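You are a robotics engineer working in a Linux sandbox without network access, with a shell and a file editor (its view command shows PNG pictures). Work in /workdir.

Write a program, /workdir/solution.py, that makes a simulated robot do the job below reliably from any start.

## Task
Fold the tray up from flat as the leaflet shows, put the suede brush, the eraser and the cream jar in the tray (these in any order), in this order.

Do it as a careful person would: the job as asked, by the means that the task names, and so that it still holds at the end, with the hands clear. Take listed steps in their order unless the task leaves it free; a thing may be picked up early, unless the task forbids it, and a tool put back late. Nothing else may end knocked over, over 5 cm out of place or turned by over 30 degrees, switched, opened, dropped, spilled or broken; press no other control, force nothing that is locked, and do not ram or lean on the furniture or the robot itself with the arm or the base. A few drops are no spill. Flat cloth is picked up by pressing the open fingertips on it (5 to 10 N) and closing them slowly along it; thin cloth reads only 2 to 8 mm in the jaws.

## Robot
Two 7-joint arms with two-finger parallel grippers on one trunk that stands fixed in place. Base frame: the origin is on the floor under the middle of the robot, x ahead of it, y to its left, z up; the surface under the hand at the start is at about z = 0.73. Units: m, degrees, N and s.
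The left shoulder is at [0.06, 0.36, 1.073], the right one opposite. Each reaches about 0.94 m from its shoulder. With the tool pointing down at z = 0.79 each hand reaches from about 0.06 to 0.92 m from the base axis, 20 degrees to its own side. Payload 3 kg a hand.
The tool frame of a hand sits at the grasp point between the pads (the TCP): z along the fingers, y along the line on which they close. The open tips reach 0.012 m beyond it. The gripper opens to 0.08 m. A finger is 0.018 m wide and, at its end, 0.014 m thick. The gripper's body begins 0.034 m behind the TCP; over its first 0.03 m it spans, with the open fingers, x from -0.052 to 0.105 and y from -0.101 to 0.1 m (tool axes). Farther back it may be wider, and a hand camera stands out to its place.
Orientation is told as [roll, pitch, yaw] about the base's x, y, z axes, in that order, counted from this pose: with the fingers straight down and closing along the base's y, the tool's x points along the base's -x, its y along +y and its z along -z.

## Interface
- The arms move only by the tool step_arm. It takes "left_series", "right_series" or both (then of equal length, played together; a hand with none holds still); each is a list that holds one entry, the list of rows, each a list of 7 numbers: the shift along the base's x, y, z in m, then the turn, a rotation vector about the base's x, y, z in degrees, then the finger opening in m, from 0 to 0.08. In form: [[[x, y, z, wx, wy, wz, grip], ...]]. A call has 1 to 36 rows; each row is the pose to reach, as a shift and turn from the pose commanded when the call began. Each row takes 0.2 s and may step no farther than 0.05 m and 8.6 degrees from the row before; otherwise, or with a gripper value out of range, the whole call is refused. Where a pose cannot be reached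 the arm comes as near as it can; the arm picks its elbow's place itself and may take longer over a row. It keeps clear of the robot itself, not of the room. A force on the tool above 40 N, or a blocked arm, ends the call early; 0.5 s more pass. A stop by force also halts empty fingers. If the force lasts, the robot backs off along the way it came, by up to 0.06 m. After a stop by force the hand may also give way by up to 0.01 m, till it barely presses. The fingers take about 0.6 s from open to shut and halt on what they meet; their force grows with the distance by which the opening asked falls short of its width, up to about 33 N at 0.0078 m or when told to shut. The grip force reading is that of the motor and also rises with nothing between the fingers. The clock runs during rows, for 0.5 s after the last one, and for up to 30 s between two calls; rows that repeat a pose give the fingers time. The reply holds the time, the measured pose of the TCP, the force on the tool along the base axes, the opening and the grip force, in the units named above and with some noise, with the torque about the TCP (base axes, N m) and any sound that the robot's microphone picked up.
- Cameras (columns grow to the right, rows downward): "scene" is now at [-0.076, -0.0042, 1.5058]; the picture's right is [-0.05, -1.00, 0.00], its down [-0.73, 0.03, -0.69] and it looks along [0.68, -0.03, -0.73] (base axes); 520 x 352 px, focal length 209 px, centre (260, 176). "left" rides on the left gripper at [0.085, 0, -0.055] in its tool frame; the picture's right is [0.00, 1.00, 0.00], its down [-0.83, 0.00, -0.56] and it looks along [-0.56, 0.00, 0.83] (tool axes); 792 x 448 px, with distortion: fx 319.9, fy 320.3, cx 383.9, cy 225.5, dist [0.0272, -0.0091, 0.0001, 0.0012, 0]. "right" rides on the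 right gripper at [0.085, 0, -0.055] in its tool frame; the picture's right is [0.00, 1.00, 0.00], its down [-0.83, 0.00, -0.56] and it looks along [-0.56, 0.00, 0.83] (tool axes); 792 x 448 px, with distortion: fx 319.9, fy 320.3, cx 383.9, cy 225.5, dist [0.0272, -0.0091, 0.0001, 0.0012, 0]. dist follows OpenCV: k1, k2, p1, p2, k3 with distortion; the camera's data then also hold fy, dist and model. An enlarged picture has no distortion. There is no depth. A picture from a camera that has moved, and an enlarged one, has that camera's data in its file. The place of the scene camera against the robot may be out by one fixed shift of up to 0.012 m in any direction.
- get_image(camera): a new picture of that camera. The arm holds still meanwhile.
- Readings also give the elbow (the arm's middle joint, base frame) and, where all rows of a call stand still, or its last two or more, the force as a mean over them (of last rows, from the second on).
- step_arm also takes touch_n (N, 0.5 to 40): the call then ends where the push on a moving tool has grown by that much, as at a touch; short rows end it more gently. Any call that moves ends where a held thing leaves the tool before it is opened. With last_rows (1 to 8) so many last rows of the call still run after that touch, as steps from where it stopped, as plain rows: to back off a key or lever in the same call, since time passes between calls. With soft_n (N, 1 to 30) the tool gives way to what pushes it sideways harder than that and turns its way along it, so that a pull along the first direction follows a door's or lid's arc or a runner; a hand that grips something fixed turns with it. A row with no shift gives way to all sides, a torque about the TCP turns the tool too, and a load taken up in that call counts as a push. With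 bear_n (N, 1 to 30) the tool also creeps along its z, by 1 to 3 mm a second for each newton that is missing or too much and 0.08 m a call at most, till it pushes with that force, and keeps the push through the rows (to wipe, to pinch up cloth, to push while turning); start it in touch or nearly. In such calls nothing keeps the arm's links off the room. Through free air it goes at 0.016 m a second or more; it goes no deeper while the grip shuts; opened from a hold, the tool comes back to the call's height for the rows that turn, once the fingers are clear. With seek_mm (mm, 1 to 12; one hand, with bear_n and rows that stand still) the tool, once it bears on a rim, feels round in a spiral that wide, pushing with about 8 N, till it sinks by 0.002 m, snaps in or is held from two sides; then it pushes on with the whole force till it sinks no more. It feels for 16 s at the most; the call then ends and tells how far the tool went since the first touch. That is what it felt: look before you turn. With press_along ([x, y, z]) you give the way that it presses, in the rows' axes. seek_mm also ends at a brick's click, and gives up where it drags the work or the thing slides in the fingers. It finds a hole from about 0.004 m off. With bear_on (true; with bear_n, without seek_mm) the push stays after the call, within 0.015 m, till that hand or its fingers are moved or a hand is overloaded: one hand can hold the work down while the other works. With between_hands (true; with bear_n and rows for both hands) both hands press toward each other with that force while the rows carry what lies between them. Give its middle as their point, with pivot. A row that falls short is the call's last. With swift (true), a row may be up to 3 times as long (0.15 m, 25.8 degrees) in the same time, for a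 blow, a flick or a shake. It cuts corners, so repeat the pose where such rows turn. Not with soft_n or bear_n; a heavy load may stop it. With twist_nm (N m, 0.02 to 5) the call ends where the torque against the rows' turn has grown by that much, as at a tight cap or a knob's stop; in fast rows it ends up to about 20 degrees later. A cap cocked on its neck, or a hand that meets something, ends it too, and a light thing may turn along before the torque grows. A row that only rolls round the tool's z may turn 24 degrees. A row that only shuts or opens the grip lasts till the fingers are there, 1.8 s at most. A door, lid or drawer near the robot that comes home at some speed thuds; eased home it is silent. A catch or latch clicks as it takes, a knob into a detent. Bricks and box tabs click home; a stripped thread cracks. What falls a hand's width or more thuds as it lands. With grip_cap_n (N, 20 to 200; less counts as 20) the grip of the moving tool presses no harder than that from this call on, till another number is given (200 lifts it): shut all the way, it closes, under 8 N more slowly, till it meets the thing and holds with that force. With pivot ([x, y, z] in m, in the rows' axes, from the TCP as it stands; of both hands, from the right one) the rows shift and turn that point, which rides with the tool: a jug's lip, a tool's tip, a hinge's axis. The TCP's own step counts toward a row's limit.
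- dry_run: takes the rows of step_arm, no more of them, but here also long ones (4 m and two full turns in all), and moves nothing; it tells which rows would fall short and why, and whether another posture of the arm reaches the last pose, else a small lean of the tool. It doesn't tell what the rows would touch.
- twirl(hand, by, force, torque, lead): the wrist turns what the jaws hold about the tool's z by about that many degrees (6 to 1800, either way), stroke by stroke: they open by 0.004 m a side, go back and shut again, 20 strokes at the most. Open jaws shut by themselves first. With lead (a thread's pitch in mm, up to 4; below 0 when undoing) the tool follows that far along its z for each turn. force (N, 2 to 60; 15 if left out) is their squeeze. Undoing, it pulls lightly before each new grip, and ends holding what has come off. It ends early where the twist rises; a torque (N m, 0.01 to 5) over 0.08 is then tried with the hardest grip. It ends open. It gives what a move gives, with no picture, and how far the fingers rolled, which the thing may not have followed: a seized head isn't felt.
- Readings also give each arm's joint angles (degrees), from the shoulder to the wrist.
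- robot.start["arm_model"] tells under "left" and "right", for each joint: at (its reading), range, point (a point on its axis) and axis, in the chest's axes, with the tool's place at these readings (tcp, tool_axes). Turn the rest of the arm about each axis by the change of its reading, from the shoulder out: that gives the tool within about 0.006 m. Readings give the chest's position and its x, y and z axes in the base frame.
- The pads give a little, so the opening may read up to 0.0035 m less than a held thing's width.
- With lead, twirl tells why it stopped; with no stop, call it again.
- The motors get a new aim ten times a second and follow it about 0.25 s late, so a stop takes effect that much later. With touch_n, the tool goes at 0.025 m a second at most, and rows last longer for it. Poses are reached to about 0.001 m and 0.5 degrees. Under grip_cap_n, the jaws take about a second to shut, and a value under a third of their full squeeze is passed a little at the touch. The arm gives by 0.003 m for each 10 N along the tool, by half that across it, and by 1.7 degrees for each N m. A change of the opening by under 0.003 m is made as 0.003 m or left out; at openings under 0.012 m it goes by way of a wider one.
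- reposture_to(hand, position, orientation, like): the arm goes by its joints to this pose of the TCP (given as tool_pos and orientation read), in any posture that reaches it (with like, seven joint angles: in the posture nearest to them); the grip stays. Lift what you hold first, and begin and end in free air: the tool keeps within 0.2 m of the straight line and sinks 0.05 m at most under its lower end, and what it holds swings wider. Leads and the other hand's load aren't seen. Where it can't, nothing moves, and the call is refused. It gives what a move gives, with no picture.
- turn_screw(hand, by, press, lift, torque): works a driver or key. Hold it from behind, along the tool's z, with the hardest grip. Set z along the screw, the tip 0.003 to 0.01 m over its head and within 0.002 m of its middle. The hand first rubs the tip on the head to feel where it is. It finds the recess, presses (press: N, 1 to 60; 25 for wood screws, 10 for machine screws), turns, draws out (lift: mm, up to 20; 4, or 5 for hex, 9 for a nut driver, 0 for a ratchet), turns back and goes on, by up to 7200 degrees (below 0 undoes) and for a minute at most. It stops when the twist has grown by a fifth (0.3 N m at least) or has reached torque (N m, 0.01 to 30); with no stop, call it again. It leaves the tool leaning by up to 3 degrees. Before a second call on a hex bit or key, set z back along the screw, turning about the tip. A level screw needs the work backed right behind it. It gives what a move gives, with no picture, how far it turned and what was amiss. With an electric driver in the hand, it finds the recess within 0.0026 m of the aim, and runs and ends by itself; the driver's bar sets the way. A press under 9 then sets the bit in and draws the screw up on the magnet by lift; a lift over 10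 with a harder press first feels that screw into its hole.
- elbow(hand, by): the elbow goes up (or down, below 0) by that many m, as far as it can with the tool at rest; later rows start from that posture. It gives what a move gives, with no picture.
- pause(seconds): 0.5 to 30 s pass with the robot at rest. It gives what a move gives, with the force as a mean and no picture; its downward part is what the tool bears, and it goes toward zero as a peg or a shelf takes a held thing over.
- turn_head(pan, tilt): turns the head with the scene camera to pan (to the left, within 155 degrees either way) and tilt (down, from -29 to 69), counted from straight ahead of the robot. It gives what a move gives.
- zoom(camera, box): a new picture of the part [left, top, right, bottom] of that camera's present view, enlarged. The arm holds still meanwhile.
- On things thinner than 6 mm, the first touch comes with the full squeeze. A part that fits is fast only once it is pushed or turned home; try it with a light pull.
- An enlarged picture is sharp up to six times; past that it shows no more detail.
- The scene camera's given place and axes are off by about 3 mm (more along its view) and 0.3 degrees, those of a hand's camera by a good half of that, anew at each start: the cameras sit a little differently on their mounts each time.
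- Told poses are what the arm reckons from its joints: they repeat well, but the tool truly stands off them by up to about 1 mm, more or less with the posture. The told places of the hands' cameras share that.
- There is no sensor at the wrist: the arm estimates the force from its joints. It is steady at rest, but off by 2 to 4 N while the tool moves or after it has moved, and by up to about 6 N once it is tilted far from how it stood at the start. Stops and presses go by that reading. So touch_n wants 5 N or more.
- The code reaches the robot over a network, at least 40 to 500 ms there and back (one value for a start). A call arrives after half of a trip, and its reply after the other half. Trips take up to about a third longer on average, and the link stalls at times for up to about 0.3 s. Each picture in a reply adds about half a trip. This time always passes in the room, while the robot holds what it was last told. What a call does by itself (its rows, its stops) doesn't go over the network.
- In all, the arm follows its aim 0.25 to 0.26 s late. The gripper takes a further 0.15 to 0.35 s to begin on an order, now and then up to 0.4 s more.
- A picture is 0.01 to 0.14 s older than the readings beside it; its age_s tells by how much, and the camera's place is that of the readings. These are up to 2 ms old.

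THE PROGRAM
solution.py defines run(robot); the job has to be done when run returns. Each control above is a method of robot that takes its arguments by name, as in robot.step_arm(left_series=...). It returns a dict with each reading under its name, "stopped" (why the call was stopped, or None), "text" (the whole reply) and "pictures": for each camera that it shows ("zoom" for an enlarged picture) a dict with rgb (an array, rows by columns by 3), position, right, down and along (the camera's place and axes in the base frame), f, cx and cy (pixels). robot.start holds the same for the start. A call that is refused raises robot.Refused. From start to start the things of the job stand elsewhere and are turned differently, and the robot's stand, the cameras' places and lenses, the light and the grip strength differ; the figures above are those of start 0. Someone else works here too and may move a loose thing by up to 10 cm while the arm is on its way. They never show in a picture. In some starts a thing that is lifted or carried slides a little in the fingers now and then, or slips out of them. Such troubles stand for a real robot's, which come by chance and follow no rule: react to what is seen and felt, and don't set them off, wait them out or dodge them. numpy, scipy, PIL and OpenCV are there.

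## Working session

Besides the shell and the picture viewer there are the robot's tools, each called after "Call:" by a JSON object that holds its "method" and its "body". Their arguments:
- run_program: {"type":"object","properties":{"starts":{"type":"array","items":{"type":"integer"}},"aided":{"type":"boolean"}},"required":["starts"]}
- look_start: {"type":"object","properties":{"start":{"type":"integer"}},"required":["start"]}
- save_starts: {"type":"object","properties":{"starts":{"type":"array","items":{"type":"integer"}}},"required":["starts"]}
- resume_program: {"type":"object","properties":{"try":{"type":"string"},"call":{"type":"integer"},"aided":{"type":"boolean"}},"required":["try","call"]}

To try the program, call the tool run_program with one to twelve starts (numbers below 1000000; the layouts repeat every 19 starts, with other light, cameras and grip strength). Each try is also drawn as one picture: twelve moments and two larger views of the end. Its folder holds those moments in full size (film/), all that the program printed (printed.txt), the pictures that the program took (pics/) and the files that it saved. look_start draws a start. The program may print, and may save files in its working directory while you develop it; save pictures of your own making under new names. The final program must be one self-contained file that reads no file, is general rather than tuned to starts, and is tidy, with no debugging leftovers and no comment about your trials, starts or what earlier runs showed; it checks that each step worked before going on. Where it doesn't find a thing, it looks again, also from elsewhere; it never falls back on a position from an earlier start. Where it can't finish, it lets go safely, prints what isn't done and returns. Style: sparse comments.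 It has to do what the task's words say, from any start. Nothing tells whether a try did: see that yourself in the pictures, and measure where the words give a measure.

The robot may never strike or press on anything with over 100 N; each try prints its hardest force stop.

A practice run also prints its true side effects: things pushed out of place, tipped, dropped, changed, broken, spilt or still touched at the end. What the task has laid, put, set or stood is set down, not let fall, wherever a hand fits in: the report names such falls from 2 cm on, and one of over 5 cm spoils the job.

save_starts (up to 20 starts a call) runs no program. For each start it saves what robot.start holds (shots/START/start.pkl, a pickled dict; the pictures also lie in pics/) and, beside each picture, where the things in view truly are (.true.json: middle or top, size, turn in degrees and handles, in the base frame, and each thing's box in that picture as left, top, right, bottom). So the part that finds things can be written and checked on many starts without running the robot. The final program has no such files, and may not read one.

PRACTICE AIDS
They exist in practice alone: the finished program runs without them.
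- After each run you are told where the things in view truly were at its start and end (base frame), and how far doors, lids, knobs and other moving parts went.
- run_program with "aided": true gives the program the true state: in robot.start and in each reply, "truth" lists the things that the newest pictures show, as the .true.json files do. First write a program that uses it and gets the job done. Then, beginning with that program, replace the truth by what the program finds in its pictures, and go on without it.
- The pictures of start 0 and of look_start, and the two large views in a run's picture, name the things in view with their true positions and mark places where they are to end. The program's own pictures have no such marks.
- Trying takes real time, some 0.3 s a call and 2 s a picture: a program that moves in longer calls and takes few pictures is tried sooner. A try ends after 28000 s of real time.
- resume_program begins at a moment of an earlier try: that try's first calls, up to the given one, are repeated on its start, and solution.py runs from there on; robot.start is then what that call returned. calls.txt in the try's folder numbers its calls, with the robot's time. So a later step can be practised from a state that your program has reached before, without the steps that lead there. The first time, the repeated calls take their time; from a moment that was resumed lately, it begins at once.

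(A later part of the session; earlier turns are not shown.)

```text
truly, at the start (base frame, m): tray middle [0.501, 0.121, 0.731], turned -79.0 degrees; suede brush middle [0.686, -0.174, 0.755], turned 105.0 degrees; tray inside top [0.505, 0.122, 0.733], turned -79.0 degrees; eraser middle [0.608, -0.189, 0.75], turned 94.0 degrees; cream jar middle [0.522, -0.206, 0.76], turned 101.0 degrees; tray back wall middle [0.6, 0.14, 0.731], turned to 0.0 degrees (shut 90.0, open 0.0); tray left outer wall middle [0.473, 0.261, 0.731], turned to 0.0 degrees (shut 90.0, open 0.0); tray front wall middle [0.402, 0.101, 0.731], turned to 0.0 degrees (shut 90.0, open 0.0); tray left back ear middle [0.571, 0.279, 0.731], turned to 0.0 degrees (shut 90.0, open 0.0); tray leaflet middle [0.78, 0.187, 0.863], turned -88.0 degrees; small black work board middle [0.613, -0.188, 0.735], turned 101.0 degrees; tray right outer wall middle [0.529, -0.019, 0.731], turned to 0.0 degrees (shut 90.0, open 0.0); tray left wall top middle [0.467, 0.292, 0.731], turned to 0.0 degrees (shut 90.0, open 0.0); tray right back ear middle [0.626, 0.001, 0.731], turned to 0.0 degrees (shut 90.0, open 0.0); tray right inner wall middle [0.541, -0.082, 0.731], turned to 0.0 degrees (shut 90.0, open 0.0); tray left front ear middle [0.376, 0.241, 0.731], turned to 0.0 degrees (shut 90.0, open 0.0)
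truly, at the end (base frame, m): tray middle [0.452, 0.2, 0.731], turned -110.0 degrees; suede brush middle [0.446, 0.233, 0.748], turned 70.0 degrees; tray inside top [0.456, 0.198, 0.733], turned -110.0 degrees; eraser middle [0.453, 0.142, 0.743], turned -20.0 degrees; cream jar middle [0.494, 0.227, 0.753], turned 66.0 degrees; tray right wall top middle [0.414, 0.096, 0.79], turned to 88.8 degrees (shut 90.0, open 0.0); tray back wall middle [0.519, 0.175, 0.761], turned to 89.4 degrees (shut 90.0, open 0.0); tray right inner wall middle [0.415, 0.1, 0.761], turned to 90.5 degrees (shut 90.0, open 0.0); tray right outer wall middle [0.413, 0.093, 0.761], turned to 89.5 degrees (shut 90.0, open 0.0); tray right back ear middle [0.451, 0.083, 0.76], turned to 89.6 degrees (shut 90.0, open 0.0); tray front wall middle [0.385, 0.224, 0.761], turned to 90.0 degrees (shut 90.0, open 0.0); tray right front ear middle [0.377, 0.11, 0.759], turned to 89.6 degrees (shut 90.0, open 0.0); tray left wall top middle [0.49, 0.303, 0.789], turned to 90.7 degrees (shut 90.0, open 0.0); tray left inner wall middle [0.489, 0.299, 0.761], turned to 88.6 degrees (shut 90.0, open 0.0); tray left back ear middle [0.527, 0.289, 0.76], turned to 89.6 degrees (shut 90.0, open 0.0); tray left outer wall middle [0.491, 0.306, 0.761], turned to 89.5 degrees (shut 90.0, open 0.0)
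truly, parts that move: tray back wall turns from 90 (shut) to 0 (open) degrees: 0 at the start, 0 to 154.3 on the way, 89.4 at the end; tray left outer wall turns from 90 (shut) to 0 (open) degrees: 0 at the start, 0 to 90.4 on the way, 89.5 at the end; tray front wall turns from 90 (shut) to 0 (open) degrees: 0 at the start, -0.7 to 156.6 on the way, 90 at the end; tray left back ear turns from 90 (shut) to 0 (open) degrees: 0 at the start, -56.6 to 149.6 on the way, 89.6 at the end; tray right outer wall turns from 90 (shut) to 0 (open) degrees: 0 at the start, -3 to 90.5 on the way, 89.5 at the end; tray left wall top turns from 90 (shut) to 0 (open) degrees: 0 at the start, 0 to 99.2 on the way, 90.7 at the end; tray right back ear turns from 90 (shut) to 0 (open) degrees: 0 at the start, -56.6 to 149.5 on the way, 89.6 at the end; tray right inner wall turns from 90 (shut) to 0 (open) degrees: 0 at the start, 0 to 109.3 on the way, 90.5 at the end

start 3006: the program ran to its end; ended at 678 s after 300 calls; force stops 0; side effects: none; picture: runs/062_start3006/film.png
truly, at the start (base frame, m): tray middle [0.501, 0.215, 0.731], turned 78.0 degrees; suede brush middle [0.506, -0.241, 0.755], turned -106.0 degrees; tray inside top [0.497, 0.216, 0.733], turned 78.0 degrees; eraser middle [0.581, -0.268, 0.75], turned -117.0 degrees; cream jar middle [0.663, -0.298, 0.76], turned -110.0 degrees; tray front wall middle [0.6, 0.195, 0.731], turned to 0.0 degrees (shut 90.0, open 0.0); tray back wall middle [0.403, 0.236, 0.731], turned to 0.0 degrees (shut 90.0, open 0.0); tray left outer wall middle [0.472, 0.076, 0.731], turned to 0.0 degrees (shut 90.0, open 0.0); tray right outer wall middle [0.531, 0.355, 0.731], turned to 0.0 degrees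 (shut 90.0, open 0.0); small black work board middle [0.576, -0.266, 0.735], turned -110.0 degrees; tray left front ear middle [0.569, 0.056, 0.731], turned to 0.0 degrees (shut 90.0, open 0.0); tray right front ear middle [0.628, 0.334, 0.731], turned to 0.0 degrees (shut 90.0, open 0.0); tray left wall top middle [0.465, 0.044, 0.731], turned to 0.0 degrees (shut 90.0, open 0.0); tray left back ear middle [0.375, 0.097, 0.731], turned to 0.0 degrees (shut 90.0, open 0.0); tray right wall top middle [0.537, 0.387, 0.731], turned to 0.0 degrees (shut 90.0, open 0.0); tray right back ear middle [0.433, 0.375, 0.731], turned to 0.0 degrees (shut 90.0, open 0.0)
truly, at the end (base frame, m): tray middle [0.476, 0.181, 0.731], turned 80.0 degrees; suede brush middle [0.466, 0.212, 0.748], turned -100.0 degrees; tray inside top [0.473, 0.181, 0.733], turned 80.0 degrees; eraser middle [0.49, 0.123, 0.743], turned 170.0 degrees; cream jar middle [0.513, 0.214, 0.753], turned -119.0 degrees; tray left wall top middle [0.457, 0.072, 0.79], turned to 88.7 degrees (shut 90.0, open 0.0); tray front wall middle [0.547, 0.168, 0.761], turned to 89.4 degrees (shut 90.0, open 0.0); tray left inner wall middle [0.458, 0.076, 0.761], turned to 90.6 degrees (shut 90.0, open 0.0); tray left outer wall middle [0.457, 0.069, 0.761], turned to 89.5 degrees (shut 90.0, open 0.0); tray left front ear middle [0.496, 0.065, 0.76], turned to 89.6 degrees (shut 90.0, open 0.0); tray back wall middle [0.406, 0.193, 0.761], turned to 90.3 degrees (shut 90.0, open 0.0); tray left back ear middle [0.419, 0.079, 0.759], turned to 89.6 degrees (shut 90.0, open 0.0); tray right wall top middle [0.496, 0.289, 0.789], turned to 90.7 degrees (shut 90.0, open 0.0); tray right inner wall middle [0.495, 0.285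, 0.761], turned to 88.6 degrees (shut 90.0, open 0.0); tray right front ear middle [0.535, 0.282, 0.76], turned to 89.6 degrees (shut 90.0, open 0.0); tray right outer wall middle [0.496, 0.292, 0.761], turned to 89.5 degrees (shut 90.0, open 0.0)
truly, parts that move: tray front wall turns from 90 (shut) to 0 (open) degrees: 0 at the start, 0 to 154.5 on the way, 89.4 at the end; tray back wall turns from 90 (shut) to 0 (open) degrees: 0 at the start, -0.7 to 157.6 on the way, 90.3 at the end; tray left outer wall turns from 90 (shut) to 0 (open) degrees: 0 at the start, -2.1 to 90.5 on the way, 89.5 at the end; tray right outer wall turns from 90 (shut) to 0 (open) degrees: 0 at the start, 0 to 90.4 on the way, 89.5 at the end; tray left front ear turns from 90 (shut) to 0 (open) degrees: 0 at the start, -57.5 to 148.5 on the way, 89.6 at the end; tray right front ear turns from 90 (shut) to 0 (open) degrees: 0 at the start, -57.5 to 151.4 on the way, 89.6 at the end; tray left wall top turns from 90 (shut) to 0 (open) degrees: 0 at the start, 0 to 98.5 on the way, 88.7 at the end; tray left back ear turns from 90 (shut) to 0 (open) degrees: 0 at the start, -68 to 151.1 on the way, 89.6 at the end

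start 3007: the program ran to its end; ended at 582 s after 287 calls; force stops 0; side effects: none; picture: runs/062_start3007/film.png
truly, at the start (base frame, m): tray middle [0.503, 0.199, 0.731], turned -93.0 degrees; suede brush middle [0.565, -0.139, 0.755], turned -157.0 degrees; tray inside top [0.507, 0.198, 0.733], turned -93.0 degrees; eraser middle [0.591, -0.215, 0.75], turned -168.0 degrees; cream jar middle [0.619, -0.297, 0.76], turned -161.0 degrees; tray left back ear middle [0.61, 0.335, 0.731], turned to 0.0 degrees (shut 90.0, open 0.0); tray left outer wall middle [0.511, 0.341, 0.731], turned to 0.0 degrees (shut 90.0, open 0.0); tray back wall middle [0.603, 0.193, 0.731], turned to 0.0 degrees (shut 90.0, open 0.0); tray left wall top middle [0.513, 0.373, 0.731], turned to 0.0 degrees (shut 90.0, open 0.0); small black work board middle [0.589, -0.21, 0.735], turned -161.0 degrees; tray left inner wall middle [0.515, 0.405, 0.731], turned to 0.0 degrees (shut 90.0, open 0.0); tray left front ear middle [0.412, 0.346, 0.731], turned to 0.0 degrees (shut 90.0, open 0.0); tray front wall middle [0.402, 0.204, 0.731], turned to 0.0 degrees (shut 90.0, open 0.0); tray leaflet middle [0.853, 0.121, 0.863], turned -86.0 degrees; tray right back ear middle [0.594, 0.051, 0.731], turned to 0.0 degrees (shut 90.0, open 0.0); tray right inner wall middle [0.491, -0.008, 0.731], turned to 0.0 degrees (shut 90.0, open 0.0)
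truly, at the end (base frame, m): tray middle [0.482, 0.18, 0.731], turned -110.0 degrees; suede brush middle [0.477, 0.213, 0.748], turned -110.0 degrees; tray inside top [0.486, 0.178, 0.733], turned -110.0 degrees; eraser middle [0.484, 0.12, 0.743], turned 160.0 degrees; cream jar middle [0.525, 0.207, 0.753], turned 178.0 degrees; tray right wall top middle [0.444, 0.076, 0.79], turned to 89.0 degrees (shut 90.0, open 0.0); tray back wall middle [0.549, 0.155, 0.761], turned to 89.4 degrees (shut 90.0, open 0.0); tray right inner wall middle [0.445, 0.08, 0.761], turned to 90.3 degrees (shut 90.0, open 0.0); tray right outer wall middle [0.443, 0.073, 0.761], turned to 89.5 degrees (shut 90.0, open 0.0); tray right back ear middle [0.481, 0.063, 0.76], turned to 89.6 degrees (shut 90.0, open 0.0); tray front wall middle [0.415, 0.204, 0.761], turned to 90.1 degrees (shut 90.0, open 0.0); tray right front ear middle [0.407, 0.09, 0.759], turned to 89.6 degrees (shut 90.0, open 0.0); tray left wall top middle [0.52, 0.283, 0.789], turned to 90.6 degrees (shut 90.0, open 0.0); tray left inner wall middle [0.519, 0.279, 0.761], turned to 88.7 degrees (shut 90.0, open 0.0); tray left back ear middle [0.557, 0.269, 0.76], turned to 89.6 degrees (shut 90.0, open 0.0); tray left outer wall middle [0.521, 0.286, 0.761], turned to 89.5 degrees (shut 90.0, open 0.0)
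truly, parts that move: tray left back ear turns from 90 (shut) to 0 (open) degrees: 0 at the start, -69.9 to 148.8 on the way, 89.6 at the end; tray left outer wall turns from 90 (shut) to 0 (open) degrees: 0 at the start, 0 to 90.4 on the way, 89.5 at the end; tray back wall turns from 90 (shut) to 0 (open) degrees: 0 at the start, 0 to 158.3 on the way, 89.4 at the end; tray left wall top turns from 90 (shut) to 0 (open) degrees: 0 at the start, 0 to 99.2 on the way, 90.6 at the end; tray left inner wall turns from 90 (shut) to 0 (open) degrees: 0 at the start, 0 to 109.4 on the way, 88.7 at the end; tray left front ear turns from 90 (shut) to 0 (open) degrees: 0 at the start, -68.8 to 152.8 on the way, 89.6 at the end; tray front wall turns from 90 (shut) to 0 (open) degrees: 0 at the start, -0.8 to 157.9 on the way, 90.1 at the end; tray right back ear turns from 90 (shut) to 0 (open) degrees: 0 at the start, -69.9 to 148.2 on the way, 89.6 at the end

start 3008: the program ran to its end; ended at 646 s after 282 calls; force stops 0; side effects: none; picture: runs/062_start3008/film.png
truly, at the start (base frame, m): tray middle [0.562, 0.184, 0.731], turned -73.0 degrees; suede brush middle [0.646, -0.334, 0.755], turned 16.0 degrees; tray inside top [0.566, 0.185, 0.733], turned -73.0 degrees; eraser middle [0.629, -0.256, 0.75], turned 5.0 degrees; cream jar middle [0.612, -0.17, 0.76], turned 12.0 degrees; small black work board middle [0.63, -0.26, 0.735], turned 12.0 degrees; tray front wall middle [0.466, 0.155, 0.731], turned to 0.0 degrees (shut 90.0, open 0.0); tray back wall middle [0.659, 0.213, 0.731], turned to 0.0 degrees (shut 90.0, open 0.0); tray right outer wall middle [0.604, 0.047, 0.731], turned to 0.0 degrees (shut 90.0, open 0.0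); tray right front ear middle [0.509, 0.019, 0.731], turned to 0.0 degrees (shut 90.0, open 0.0); tray right wall top middle [0.613, 0.016, 0.731], turned to 0.0 degrees (shut 90.0, open 0.0); tray left outer wall middle [0.521, 0.32, 0.731], turned to 0.0 degrees (shut 90.0, open 0.0); tray right inner wall middle [0.622, -0.014, 0.731], turned to 0.0 degrees (shut 90.0, open 0.0); tray right back ear middle [0.699, 0.076, 0.731], turned to 0.0 degrees (shut 90.0, open 0.0); tray left front ear middle [0.426, 0.291, 0.731], turned to 0.0 degrees (shut 90.0, open 0.0); tray left wall top middle [0.512, 0.351, 0.731], turned to 0.0 degrees (shut 90.0, open 0.0)
truly, at the end (base frame, m): tray middle [0.531, 0.119, 0.731], turned -90.0 degrees; suede brush middle [0.515, 0.15, 0.748], turned 90.0 degrees; tray inside top [0.535, 0.12, 0.733], turned -90.0 degrees; eraser middle [0.554, 0.066, 0.743], turned 0.0 degrees; cream jar middle [0.562, 0.161, 0.753], turned -6.0 degrees; tray right wall top middle [0.531, 0.009, 0.79], turned to 89.1 degrees (shut 90.0, open 0.0); tray back wall middle [0.603, 0.12, 0.761], turned to 89.4 degrees (shut 90.0, open 0.0); tray right inner wall middle [0.531, 0.013, 0.761], turned to 90.2 degrees (shut 90.0, open 0.0); tray right outer wall middle [0.531, 0.006, 0.761], turned to 89.5 degrees (shut 90.0, open 0.0); tray right back ear middle [0.571, 0.009, 0.76], turned to 89.6 degrees (shut 90.0, open 0.0); tray front wall middle [0.459, 0.119, 0.761], turned to 90.3 degrees (shut 90.0, open 0.0); tray right front ear middle [0.492, 0.009, 0.759], turned to 89.6 degrees (shut 90.0, open 0.0); tray left wall top middle [0.531, 0.23, 0.79], turned to 90.2 degrees (shut 90.0, open 0.0); tray left inner wall middle [0.531, 0.226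, 0.761], turned to 89.1 degrees (shut 90.0, open 0.0); tray left back ear middle [0.57, 0.23, 0.76], turned to 89.6 degrees (shut 90.0, open 0.0); tray left outer wall middle [0.531, 0.233, 0.761], turned to 89.5 degrees (shut 90.0, open 0.0)
truly, parts that move: tray front wall turns from 90 (shut) to 0 (open) degrees: 0 at the start, -0.8 to 157.9 on the way, 90.3 at the end; tray back wall turns from 90 (shut) to 0 (open) degrees: 0 at the start, 0 to 157.8 on the way, 89.4 at the end; tray right outer wall turns from 90 (shut) to 0 (open) degrees: 0 at the start, 0 to 90.4 on the way, 89.5 at the end; tray right front ear turns from 90 (shut) to 0 (open) degrees: 0 at the start, -68.7 to 152.5 on the way, 89.6 at the end; tray right wall top turns from 90 (shut) to 0 (open) degrees: 0 at the start, 0 to 99.6 on the way, 89.1 at the end; tray left outer wall turns from 90 (shut) to 0 (open) degrees: 0 at the start, 0 to 90.4 on the way, 89.5 at the end; tray right inner wall turns from 90 (shut) to 0 (open) degrees: 0 at the start, 0 to 105.4 on the way, 90.2 at the end; tray right back ear turns from 90 (shut) to 0 (open) degrees: 0 at the start, -68.5 to 151.1 on the way, 89.6 at the end

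start 3009: the program ran to its end; ended at 620 s after 309 calls; force stops 0; side effects: none; picture: runs/062_start3009/film.png
truly, at the start (base frame, m): tray middle [0.608, 0.271, 0.731], turned 97.0 degrees; suede brush middle [0.7, -0.212, 0.755], turned 0.0 degrees; tray inside top [0.605, 0.27, 0.733], turned 97.0 degrees; eraser middle [0.705, -0.132, 0.75], turned -11.0 degrees; cream jar middle [0.711, -0.045, 0.76], turned -4.0 degrees; small black work board middle [0.705, -0.137, 0.735], turned -4.0 degrees; tray right outer wall middle [0.592, 0.412, 0.731], turned to 0.0 degrees (shut 90.0, open 0.0); tray back wall middle [0.509, 0.259, 0.731], turned to 0.0 degrees (shut 90.0, open 0.0); tray front wall middle [0.708, 0.283, 0.731], turned to 0.0 degrees (shut 90.0, open 0.0); tray right wall top middle [0.588, 0.444, 0.731], turned to 0.0 degrees (shut 90.0, open 0.0); tray right back ear middle [0.493, 0.4, 0.731], turned to 0.0 degrees (shut 90.0, open 0.0); tray right front ear middle [0.69, 0.424, 0.731], turned to 0.0 degrees (shut 90.0, open 0.0); tray right inner wall middle [0.584, 0.476, 0.731], turned to 0.0 degrees (shut 90.0, open 0.0); tray leaflet middle [0.866, 0.326, 0.863], turned -80.0 degrees; tray left outer wall middle [0.625, 0.129, 0.731], turned to 0.0 degrees (shut 90.0, open 0.0); tray left inner wall middle [0.633, 0.065, 0.731], turned to 0.0 degrees (shut 90.0, open 0.0)
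truly, at the end (base frame, m): tray middle [0.532, 0.122, 0.731], turned 80.0 degrees; suede brush middle [0.522, 0.152, 0.748], turned 81.0 degrees; tray inside top [0.528, 0.122, 0.733], turned 80.0 degrees; eraser middle [0.546, 0.064, 0.743], turned -9.0 degrees; cream jar middle [0.57, 0.157, 0.753], turned -43.0 degrees; tray left wall top middle [0.514, 0.013, 0.79], turned to 88.8 degrees (shut 90.0, open 0.0); tray front wall middle [0.603, 0.11, 0.761], turned to 89.4 degrees (shut 90.0, open 0.0); tray left inner wall middle [0.514, 0.017, 0.761], turned to 90.5 degrees (shut 90.0, open 0.0); tray left outer wall middle [0.513, 0.01, 0.761], turned to 89.5 degrees (shut 90.0, open 0.0); tray left front ear middle [0.553, 0.006, 0.76], turned to 89.6 degrees (shut 90.0, open 0.0); tray back wall middle [0.462, 0.133, 0.761], turned to 90.2 degrees (shut 90.0, open 0.0); tray left back ear middle [0.475, 0.019, 0.759], turned to 89.6 degrees (shut 90.0, open 0.0); tray right wall top middle [0.55, 0.23, 0.789], turned to 90.5 degrees (shut 90.0, open 0.0); tray right inner wall middle [0.55, 0.226, 0.761], turned to 88.8 degrees (shut 90.0, open 0.0); tray right front ear middle [0.589, 0.224, 0.76], turned to 89.6 degrees (shut 90.0, open 0.0); tray right outer wall middle [0.551, 0.234, 0.761], turned to 89.5 degrees (shut 90.0, open 0.0)
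truly, parts that move: tray right outer wall turns from 90 (shut) to 0 (open) degrees: 0 at the start, 0 to 90.4 on the way, 89.5 at the end; tray back wall turns from 90 (shut) to 0 (open) degrees: 0 at the start, -0.9 to 157.1 on the way, 90.2 at the end; tray front wall turns from 90 (shut) to 0 (open) degrees: 0 at the start, 0 to 155.8 on the way, 89.4 at the end; tray right wall top turns from 90 (shut) to 0 (open) degrees: 0 at the start, 0 to 99.7 on the way, 90.5 at the end; tray right back ear turns from 90 (shut) to 0 (open) degrees: 0 at the start, -66.1 to 152.3 on the way, 89.6 at the end; tray right front ear turns from 90 (shut) to 0 (open) degrees: 0 at the start, -61.5 to 151.1 on the way, 89.6 at the end; tray right inner wall turns from 90 (shut) to 0 (open) degrees: 0 at the start, 0 to 110.3 on the way, 88.8 at the end; tray left outer wall turns from 90 (shut) to 0 (open) degrees: 0 at the start, -2 to 90.5 on the way, 89.5 at the end

start 3010: the program ran to its end; ended at 651 s after 300 calls; force stops 0; side effects: none; picture: runs/062_start3010/film.png
truly, at the start (base frame, m): tray middle [0.545, 0.174, 0.731], turned -80.0 degrees; suede brush middle [0.72, -0.169, 0.755], turned 140.0 degrees; tray inside top [0.549, 0.174, 0.733], turned -80.0 degrees; eraser middle [0.664, -0.226, 0.75], turned 129.0 degrees; cream jar middle [0.604, -0.289, 0.76], turned 136.0 degrees; tray left outer wall middle [0.521, 0.314, 0.731], turned to 0.0 degrees (shut 90.0, open 0.0); tray left front ear middle [0.423, 0.297, 0.731], turned to 0.0 degrees (shut 90.0, open 0.0); small black work board middle [0.668, -0.223, 0.735], turned 136.0 degrees; tray front wall middle [0.446, 0.157, 0.731], turned to 0.0 degrees (shut 90.0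, open 0.0); tray left wall top middle [0.516, 0.346, 0.731], turned to 0.0 degrees (shut 90.0, open 0.0); tray left inner wall middle [0.51, 0.377, 0.731], turned to 0.0 degrees (shut 90.0, open 0.0); tray left back ear middle [0.619, 0.33, 0.731], turned to 0.0 degrees (shut 90.0, open 0.0); tray back wall middle [0.644, 0.19, 0.731], turned to 0.0 degrees (shut 90.0, open 0.0); tray right outer wall middle [0.569, 0.033, 0.731], turned to 0.0 degrees (shut 90.0, open 0.0); tray right inner wall middle [0.58, -0.03, 0.731], turned to 0.0 degrees (shut 90.0, open 0.0); tray right front ear middle [0.471, 0.017, 0.731], turned to 0.0 degrees (shut 90.0, open 0.0)
truly, at the end (base frame, m): tray middle [0.486, 0.164, 0.731], turned -99.0 degrees; suede brush middle [0.474, 0.196, 0.748], turned -99.0 degrees; tray inside top [0.49, 0.163, 0.733], turned -99.0 degrees; eraser middle [0.5, 0.106, 0.743], turned 170.0 degrees; cream jar middle [0.523, 0.199, 0.753], turned 126.0 degrees; tray right wall top middle [0.468, 0.055, 0.79], turned to 88.8 degrees (shut 90.0, open 0.0); tray back wall middle [0.556, 0.152, 0.761], turned to 89.4 degrees (shut 90.0, open 0.0); tray right inner wall middle [0.468, 0.059, 0.761], turned to 90.4 degrees (shut 90.0, open 0.0); tray right outer wall middle [0.467, 0.052, 0.761], turned to 89.5 degrees (shut 90.0, open 0.0); tray right back ear middle [0.507, 0.049, 0.76], turned to 89.6 degrees (shut 90.0, open 0.0); tray front wall middle [0.415, 0.176, 0.761], turned to 90.1 degrees (shut 90.0, open 0.0); tray right front ear middle [0.429, 0.062, 0.759], turned to 89.6 degrees (shut 90.0, open 0.0); tray left wall top middle [0.504, 0.273, 0.789], turned to 90.6 degrees (shut 90.0, open 0.0); tray left inner wall middle [0.503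, 0.269, 0.761], turned to 88.7 degrees (shut 90.0, open 0.0); tray left back ear middle [0.543, 0.266, 0.76], turned to 89.6 degrees (shut 90.0, open 0.0); tray left outer wall middle [0.504, 0.276, 0.761], turned to 89.5 degrees (shut 90.0, open 0.0)
truly, parts that move: tray left outer wall turns from 90 (shut) to 0 (open) degrees: 0 at the start, 0 to 90.4 on the way, 89.5 at the end; tray left front ear turns from 90 (shut) to 0 (open) degrees: 0 at the start, -67.8 to 151.9 on the way, 89.6 at the end; tray front wall turns from 90 (shut) to 0 (open) degrees: 0 at the start, -0.9 to 157.6 on the way, 90.1 at the end; tray left wall top turns from 90 (shut) to 0 (open) degrees: 0 at the start, 0 to 99.8 on the way, 90.6 at the end; tray left inner wall turns from 90 (shut) to 0 (open) degrees: 0 at the start, 0 to 110.2 on the way, 88.7 at the end; tray left back ear turns from 90 (shut) to 0 (open) degrees: 0 at the start, -62.9 to 151.1 on the way, 89.6 at the end; tray back wall turns from 90 (shut) to 0 (open) degrees: 0 at the start, 0 to 156.1 on the way, 89.4 at the end; tray right outer wall turns from 90 (shut) to 0 (open) degrees: 0 at the start, -3 to 90.5 on the way, 89.5 at the end

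start 3011: the program ran to its end; ended at 628 s after 311 calls; force stops 0; side effects: none; picture: runs/062_start3011/film.png
truly, at the start (base frame, m): tray middle [0.641, 0.23, 0.731], turned -83.0 degrees; suede brush middle [0.788, -0.181, 0.755], turned 80.0 degrees; tray inside top [0.645, 0.23, 0.733], turned -83.0 degrees; eraser middle [0.71, -0.163, 0.75], turned 69.0 degrees; cream jar middle [0.626, -0.142, 0.76], turned 76.0 degrees; tray left outer wall middle [0.623, 0.371, 0.731], turned to 0.0 degrees (shut 90.0, open 0.0); tray left front ear middle [0.525, 0.358, 0.731], turned to 0.0 degrees (shut 90.0, open 0.0); tray front wall middle [0.541, 0.217, 0.731], turned to 0.0 degrees (shut 90.0, open 0.0); tray left wall top middle [0.619, 0.403, 0.731], turned to 0.0 degrees (shut 90.0, open 0.0); tray left inner wall middle [0.615, 0.435, 0.731], turned to 0.0 degrees (shut 90.0, open 0.0); tray left back ear middle [0.722, 0.383, 0.731], turned to 0.0 degrees (shut 90.0, open 0.0); tray back wall middle [0.741, 0.242, 0.731], turned to 0.0 degrees (shut 90.0, open 0.0); small black work board middle [0.715, -0.164, 0.735], turned 76.0 degrees; tray right outer wall middle [0.659, 0.088, 0.731], turned to 0.0 degrees (shut 90.0, open 0.0); tray right front ear middle [0.56, 0.076, 0.731], turned to 0.0 degrees (shut 90.0, open 0.0); tray right inner wall middle [0.667, 0.025, 0.731], turned to 0.0 degrees (shut 90.0, open 0.0)
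truly, at the end (base frame, m): tray middle [0.533, 0.121, 0.731], turned -90.0 degrees; suede brush middle [0.517, 0.152, 0.748], turned 91.0 degrees; tray inside top [0.537, 0.121, 0.733], turned -90.0 degrees; eraser middle [0.554, 0.067, 0.743], turned 0.0 degrees; cream jar middle [0.564, 0.162, 0.753], turned 62.0 degrees; tray right wall top middle [0.533, 0.011, 0.79], turned to 88.7 degrees (shut 90.0, open 0.0); tray back wall middle [0.605, 0.121, 0.761], turned to 89.4 degrees (shut 90.0, open 0.0); tray right inner wall middle [0.533, 0.014, 0.761], turned to 90.6 degrees (shut 90.0, open 0.0); tray right outer wall middle [0.533, 0.007, 0.761], turned to 89.5 degrees (shut 90.0, open 0.0); tray right back ear middle [0.573, 0.011, 0.76], turned to 89.6 degrees (shut 90.0, open 0.0); tray front wall middle [0.461, 0.121, 0.761], turned to 90.0 degrees (shut 90.0, open 0.0); tray right front ear middle [0.494, 0.011, 0.759], turned to 89.6 degrees (shut 90.0, open 0.0); tray left wall top middle [0.533, 0.231, 0.789], turned to 90.5 degrees (shut 90.0, open 0.0); tray left inner wall middle [0.533, 0.227, 0.761], turned to 88.8 degrees (shut 90.0, open 0.0); tray left back ear middle [0.572, 0.231, 0.76], turned to 89.6 degrees (shut 90.0, open 0.0); tray left outer wall middle [0.533, 0.234, 0.761], turned to 89.5 degrees (shut 90.0, open 0.0)
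truly, parts that move: tray left outer wall turns from 90 (shut) to 0 (open) degrees: 0 at the start, -0.7 to 90.4 on the way, 89.5 at the end; tray left front ear turns from 90 (shut) to 0 (open) degrees: 0 at the start, -71.4 to 153 on the way, 89.6 at the end; tray front wall turns from 90 (shut) to 0 (open) degrees: 0 at the start, -0.9 to 158.7 on the way, 90 at the end; tray left wall top turns from 90 (shut) to 0 (open) degrees: 0 at the start, 0 to 99.4 on the way, 90.5 at the end; tray left inner wall turns from 90 (shut) to 0 (open) degrees: 0 at the start, 0 to 107.6 on the way, 88.8 at the end; tray left back ear turns from 90 (shut) to 0 (open) degrees: 0 at the start, -68.7 to 150.6 on the way, 89.6 at the end; tray back wall turns from 90 (shut) to 0 (open) degrees: 0 at the start, 0 to 157.9 on the way, 89.4 at the end; tray right outer wall turns from 90 (shut) to 0 (open) degrees: 0 at the start, -2.6 to 90.4 on the way, 89.5 at the end

start 3012: the program ran to its end; ended at 704 s after 306 calls; force stops 0; side effects: none; picture: runs/062_start3012/film.png
truly, at the start (base frame, m): tray middle [0.587, 0.214, 0.731], turned 79.0 degrees; suede brush middle [0.711, -0.287, 0.755], turned 85.0 degrees; tray inside top [0.583, 0.215, 0.733], turned 79.0 degrees; eraser middle [0.632, -0.275, 0.75], turned 74.0 degrees; cream jar middle [0.546, -0.262, 0.76], turned 81.0 degrees; tray back wall middle [0.489, 0.234, 0.731], turned to 0.0 degrees (shut 90.0, open 0.0); tray right back ear middle [0.518, 0.373, 0.731], turned to 0.0 degrees (shut 90.0, open 0.0); tray right outer wall middle [0.615, 0.354, 0.731], turned to 0.0 degrees (shut 90.0, open 0.0); tray front wall middle [0.686, 0.195, 0.731], turned to 0.0 degrees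 (shut 90.0, open 0.0); tray right wall top middle [0.622, 0.386, 0.731], turned to 0.0 degrees (shut 90.0, open 0.0); tray left back ear middle [0.462, 0.095, 0.731], turned to 0.0 degrees (shut 90.0, open 0.0); tray left outer wall middle [0.559, 0.075, 0.731], turned to 0.0 degrees (shut 90.0, open 0.0); tray right inner wall middle [0.628, 0.417, 0.731], turned to 0.0 degrees (shut 90.0, open 0.0); tray right front ear middle [0.713, 0.334, 0.731], turned to 0.0 degrees (shut 90.0, open 0.0); tray left wall top middle [0.553, 0.043, 0.731], turned to 0.0 degrees (shut 90.0, open 0.0); tray left front ear middle [0.657, 0.056, 0.731], turned to 0.0 degrees (shut 90.0, open 0.0)
truly, at the end (base frame, m): tray middle [0.486, 0.161, 0.731], turned 80.0 degrees; suede brush middle [0.474, 0.194, 0.748], turned 80.0 degrees; tray inside top [0.482, 0.162, 0.733], turned 80.0 degrees; eraser middle [0.498, 0.103, 0.743], turned -10.0 degrees; cream jar middle [0.522, 0.196, 0.753], turned 57.0 degrees; tray left wall top middle [0.468, 0.053, 0.79], turned to 88.8 degrees (shut 90.0, open 0.0); tray front wall middle [0.557, 0.149, 0.761], turned to 89.5 degrees (shut 90.0, open 0.0); tray left inner wall middle [0.468, 0.056, 0.761], turned to 90.5 degrees (shut 90.0, open 0.0); tray left outer wall middle [0.467, 0.049, 0.761], turned to 89.5 degrees (shut 90.0, open 0.0); tray left front ear middle [0.507, 0.046, 0.76], turned to 89.6 degrees (shut 90.0, open 0.0); tray back wall middle [0.416, 0.173, 0.761], turned to 89.9 degrees (shut 90.0, open 0.0); tray left back ear middle [0.429, 0.059, 0.759], turned to 89.6 degrees (shut 90.0, open 0.0); tray right wall top middle [0.504, 0.27, 0.789], turned to 91.0 degrees (shut 90.0, open 0.0); tray right inner wall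 middle [0.504, 0.266, 0.761], turned to 88.3 degrees (shut 90.0, open 0.0); tray right outer wall middle [0.505, 0.273, 0.761], turned to 89.5 degrees (shut 90.0, open 0.0); tray right front ear middle [0.543, 0.263, 0.76], turned to 89.6 degrees (shut 90.0, open 0.0)
truly, parts that move: tray back wall turns from 90 (shut) to 0 (open) degrees: 0 at the start, -0.8 to 157.6 on the way, 89.9 at the end; tray right back ear turns from 90 (shut) to 0 (open) degrees: 0 at the start, -68 to 154.4 on the way, 89.6 at the end; tray right outer wall turns from 90 (shut) to 0 (open) degrees: 0 at the start, 0 to 90.4 on the way, 89.5 at the end; tray front wall turns from 90 (shut) to 0 (open) degrees: 0 at the start, 0 to 157.7 on the way, 89.5 at the end; tray right wall top turns from 90 (shut) to 0 (open) degrees: 0 at the start, 0 to 99.5 on the way, 91 at the end; tray left back ear turns from 90 (shut) to 0 (open) degrees: 0 at the start, -68 to 150.8 on the way, 89.6 at the end; tray left outer wall turns from 90 (shut) to 0 (open) degrees: 0 at the start, -1.8 to 90.5 on the way, 89.5 at the end; tray right inner wall turns from 90 (shut) to 0 (open) degrees: 0 at the start, 0 to 110 on the way, 88.3 at the end

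start 3013: the program ran to its end; ended at 749 s after 305 calls; force stops 0; side effects: none; picture: runs/062_start3013/film.png
truly, at the start (base frame, m): tray middle [0.686, 0.22, 0.731], turned -89.0 degrees; suede brush middle [0.738, -0.285, 0.755], turned -26.0 degrees; tray inside top [0.69, 0.22, 0.733], turned -89.0 degrees; eraser middle [0.778, -0.215, 0.75], turned -37.0 degrees; cream jar middle [0.821, -0.139, 0.76], turned -30.0 degrees; tray front wall middle [0.586, 0.217, 0.731], turned to 0.0 degrees (shut 90.0, open 0.0); tray right front ear middle [0.591, 0.075, 0.731], turned to 0.0 degrees (shut 90.0, open 0.0); tray left front ear middle [0.584, 0.359, 0.731], turned to 0.0 degrees (shut 90.0, open 0.0); tray right outer wall middle [0.69, 0.077, 0.731], turned to 0.0 degrees (shut 90.0, open 0.0); tray right wall top middle [0.691, 0.045, 0.731], turned to 0.0 degrees (shut 90.0, open 0.0); tray left outer wall middle [0.683, 0.362, 0.731], turned to 0.0 degrees (shut 90.0, open 0.0); small black work board middle [0.775, -0.219, 0.735], turned -30.0 degrees; tray right inner wall middle [0.692, 0.013, 0.731], turned to 0.0 degrees (shut 90.0, open 0.0); tray left wall top middle [0.682, 0.395, 0.731], turned to 0.0 degrees (shut 90.0, open 0.0); tray back wall middle [0.787, 0.222, 0.731], turned to 0.0 degrees (shut 90.0, open 0.0); tray left inner wall middle [0.681, 0.426, 0.731], turned to 0.0 degrees (shut 90.0, open 0.0)
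truly, at the end (base frame, m): tray middle [0.583, 0.061, 0.731], turned -100.0 degrees; suede brush middle [0.573, 0.096, 0.748], turned 80.0 degrees; tray inside top [0.587, 0.06, 0.733], turned -100.0 degrees; eraser middle [0.594, 0.004, 0.743], turned -10.0 degrees; cream jar middle [0.619, 0.096, 0.753], turned -58.0 degrees; tray right wall top middle [0.564, -0.048, 0.79], turned to 88.6 degrees (shut 90.0, open 0.0); tray back wall middle [0.654, 0.049, 0.761], turned to 89.4 degrees (shut 90.0, open 0.0); tray right inner wall middle [0.565, -0.044, 0.761], turned to 90.6 degrees (shut 90.0, open 0.0); tray right outer wall middle [0.564, -0.051, 0.761], turned to 89.5 degrees (shut 90.0, open 0.0); tray right back ear middle [0.603, -0.054, 0.76], turned to 89.6 degrees (shut 90.0, open 0.0); tray front wall middle [0.513, 0.073, 0.761], turned to 90.2 degrees (shut 90.0, open 0.0); tray right front ear middle [0.526, -0.041, 0.759], turned to 89.6 degrees (shut 90.0, open 0.0); tray left wall top middle [0.602, 0.17, 0.789], turned to 90.5 degrees (shut 90.0, open 0.0); tray left inner wall middle [0.602, 0.166, 0.761], turned to 88.8 degrees (shut 90.0, open 0.0); tray left back ear middle [0.641, 0.163, 0.76], turned to 89.6 degrees (shut 90.0, open 0.0); tray left outer wall middle [0.603, 0.173, 0.761], turned to 89.5 degrees (shut 90.0, open 0.0)
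truly, parts that move: tray front wall turns from 90 (shut) to 0 (open) degrees: 0 at the start, -0.7 to 157.7 on the way, 90.2 at the end; tray right front ear turns from 90 (shut) to 0 (open) degrees: 0 at the start, -68.1 to 149.7 on the way, 89.6 at the end; tray left front ear turns from 90 (shut) to 0 (open) degrees: 0 at the start, -68.1 to 154.9 on the way, 89.6 at the end; tray right outer wall turns from 90 (shut) to 0 (open) degrees: 0 at the start, -2 to 90.5 on the way, 89.5 at the end; tray right wall top turns from 90 (shut) to 0 (open) degrees: 0 at the start, 0 to 99.6 on the way, 88.6 at the end; tray left outer wall turns from 90 (shut) to 0 (open) degrees: 0 at the start, 0 to 90.4 on the way, 89.5 at the end; tray right inner wall turns from 90 (shut) to 0 (open) degrees: 0 at the start, 0 to 109.4 on the way, 90.6 at the end; tray left wall top turns from 90 (shut) to 0 (open) degrees: 0 at the start, 0 to 99.3 on the way, 90.5 at the end
```

```bash
cd /workdir; cp -r src dev/src_062; cp solution.py dev/solution_062.py; cmp solution.py runs/062_start3002/solution.py && echo same; grep -c "dev overlay" solution.py; for d in runs/062_*; do echo "$d: [$(cat $d/printed.txt | head -3)]"; done; ls runs/062_start3002 runs/062_start3002/film; head -5 runs/062_start3002/calls.txt
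python3 - <<'E'
import cv2,glob,numpy as np
ims=[]
for d in sorted(glob.glob('/workdir/runs/062_*')):
    f=sorted(glob.glob(d+'/pics/*right.png'))[-1]
    im=cv2.resize(cv2.imread(f),(495,280)); cv2.putText(im,d[-4:],(5,22),0,0.7,(0,255,255),2); ims.append(im)
cv2.imwrite('/workdir/dev/t.png',np.vstack([np.hstack(ims[i:i+3]) for i in range(0,12,3)]))
E
```

```text
same
0
runs/062_start3002: []
runs/062_start3003: []
runs/062_start3004: []
runs/062_start3005: []
runs/062_start3006: []
runs/062_start3007: []
runs/062_start3008: []
runs/062_start3009: []
runs/062_start3010: []
runs/062_start3011: []
runs/062_start3012: []
runs/062_start3013: []
runs/062_start3002:
calls.txt
film
film.png
pics
printed.txt
solution.py

runs/062_start3002/film:
00_0s.png
01_24s.png
02_67s.png
03_91s.png
04_123s.png
05_159s.png
06_230s.png
07_288s.png
08_366s.png
09_455s.png
10_626s.png
11_706s.png
1 2.1 s step_arm
2 2.5 s get_image
3 3.0 s get_image
4 5.2 s step_arm
5 5.6 s get_image
```

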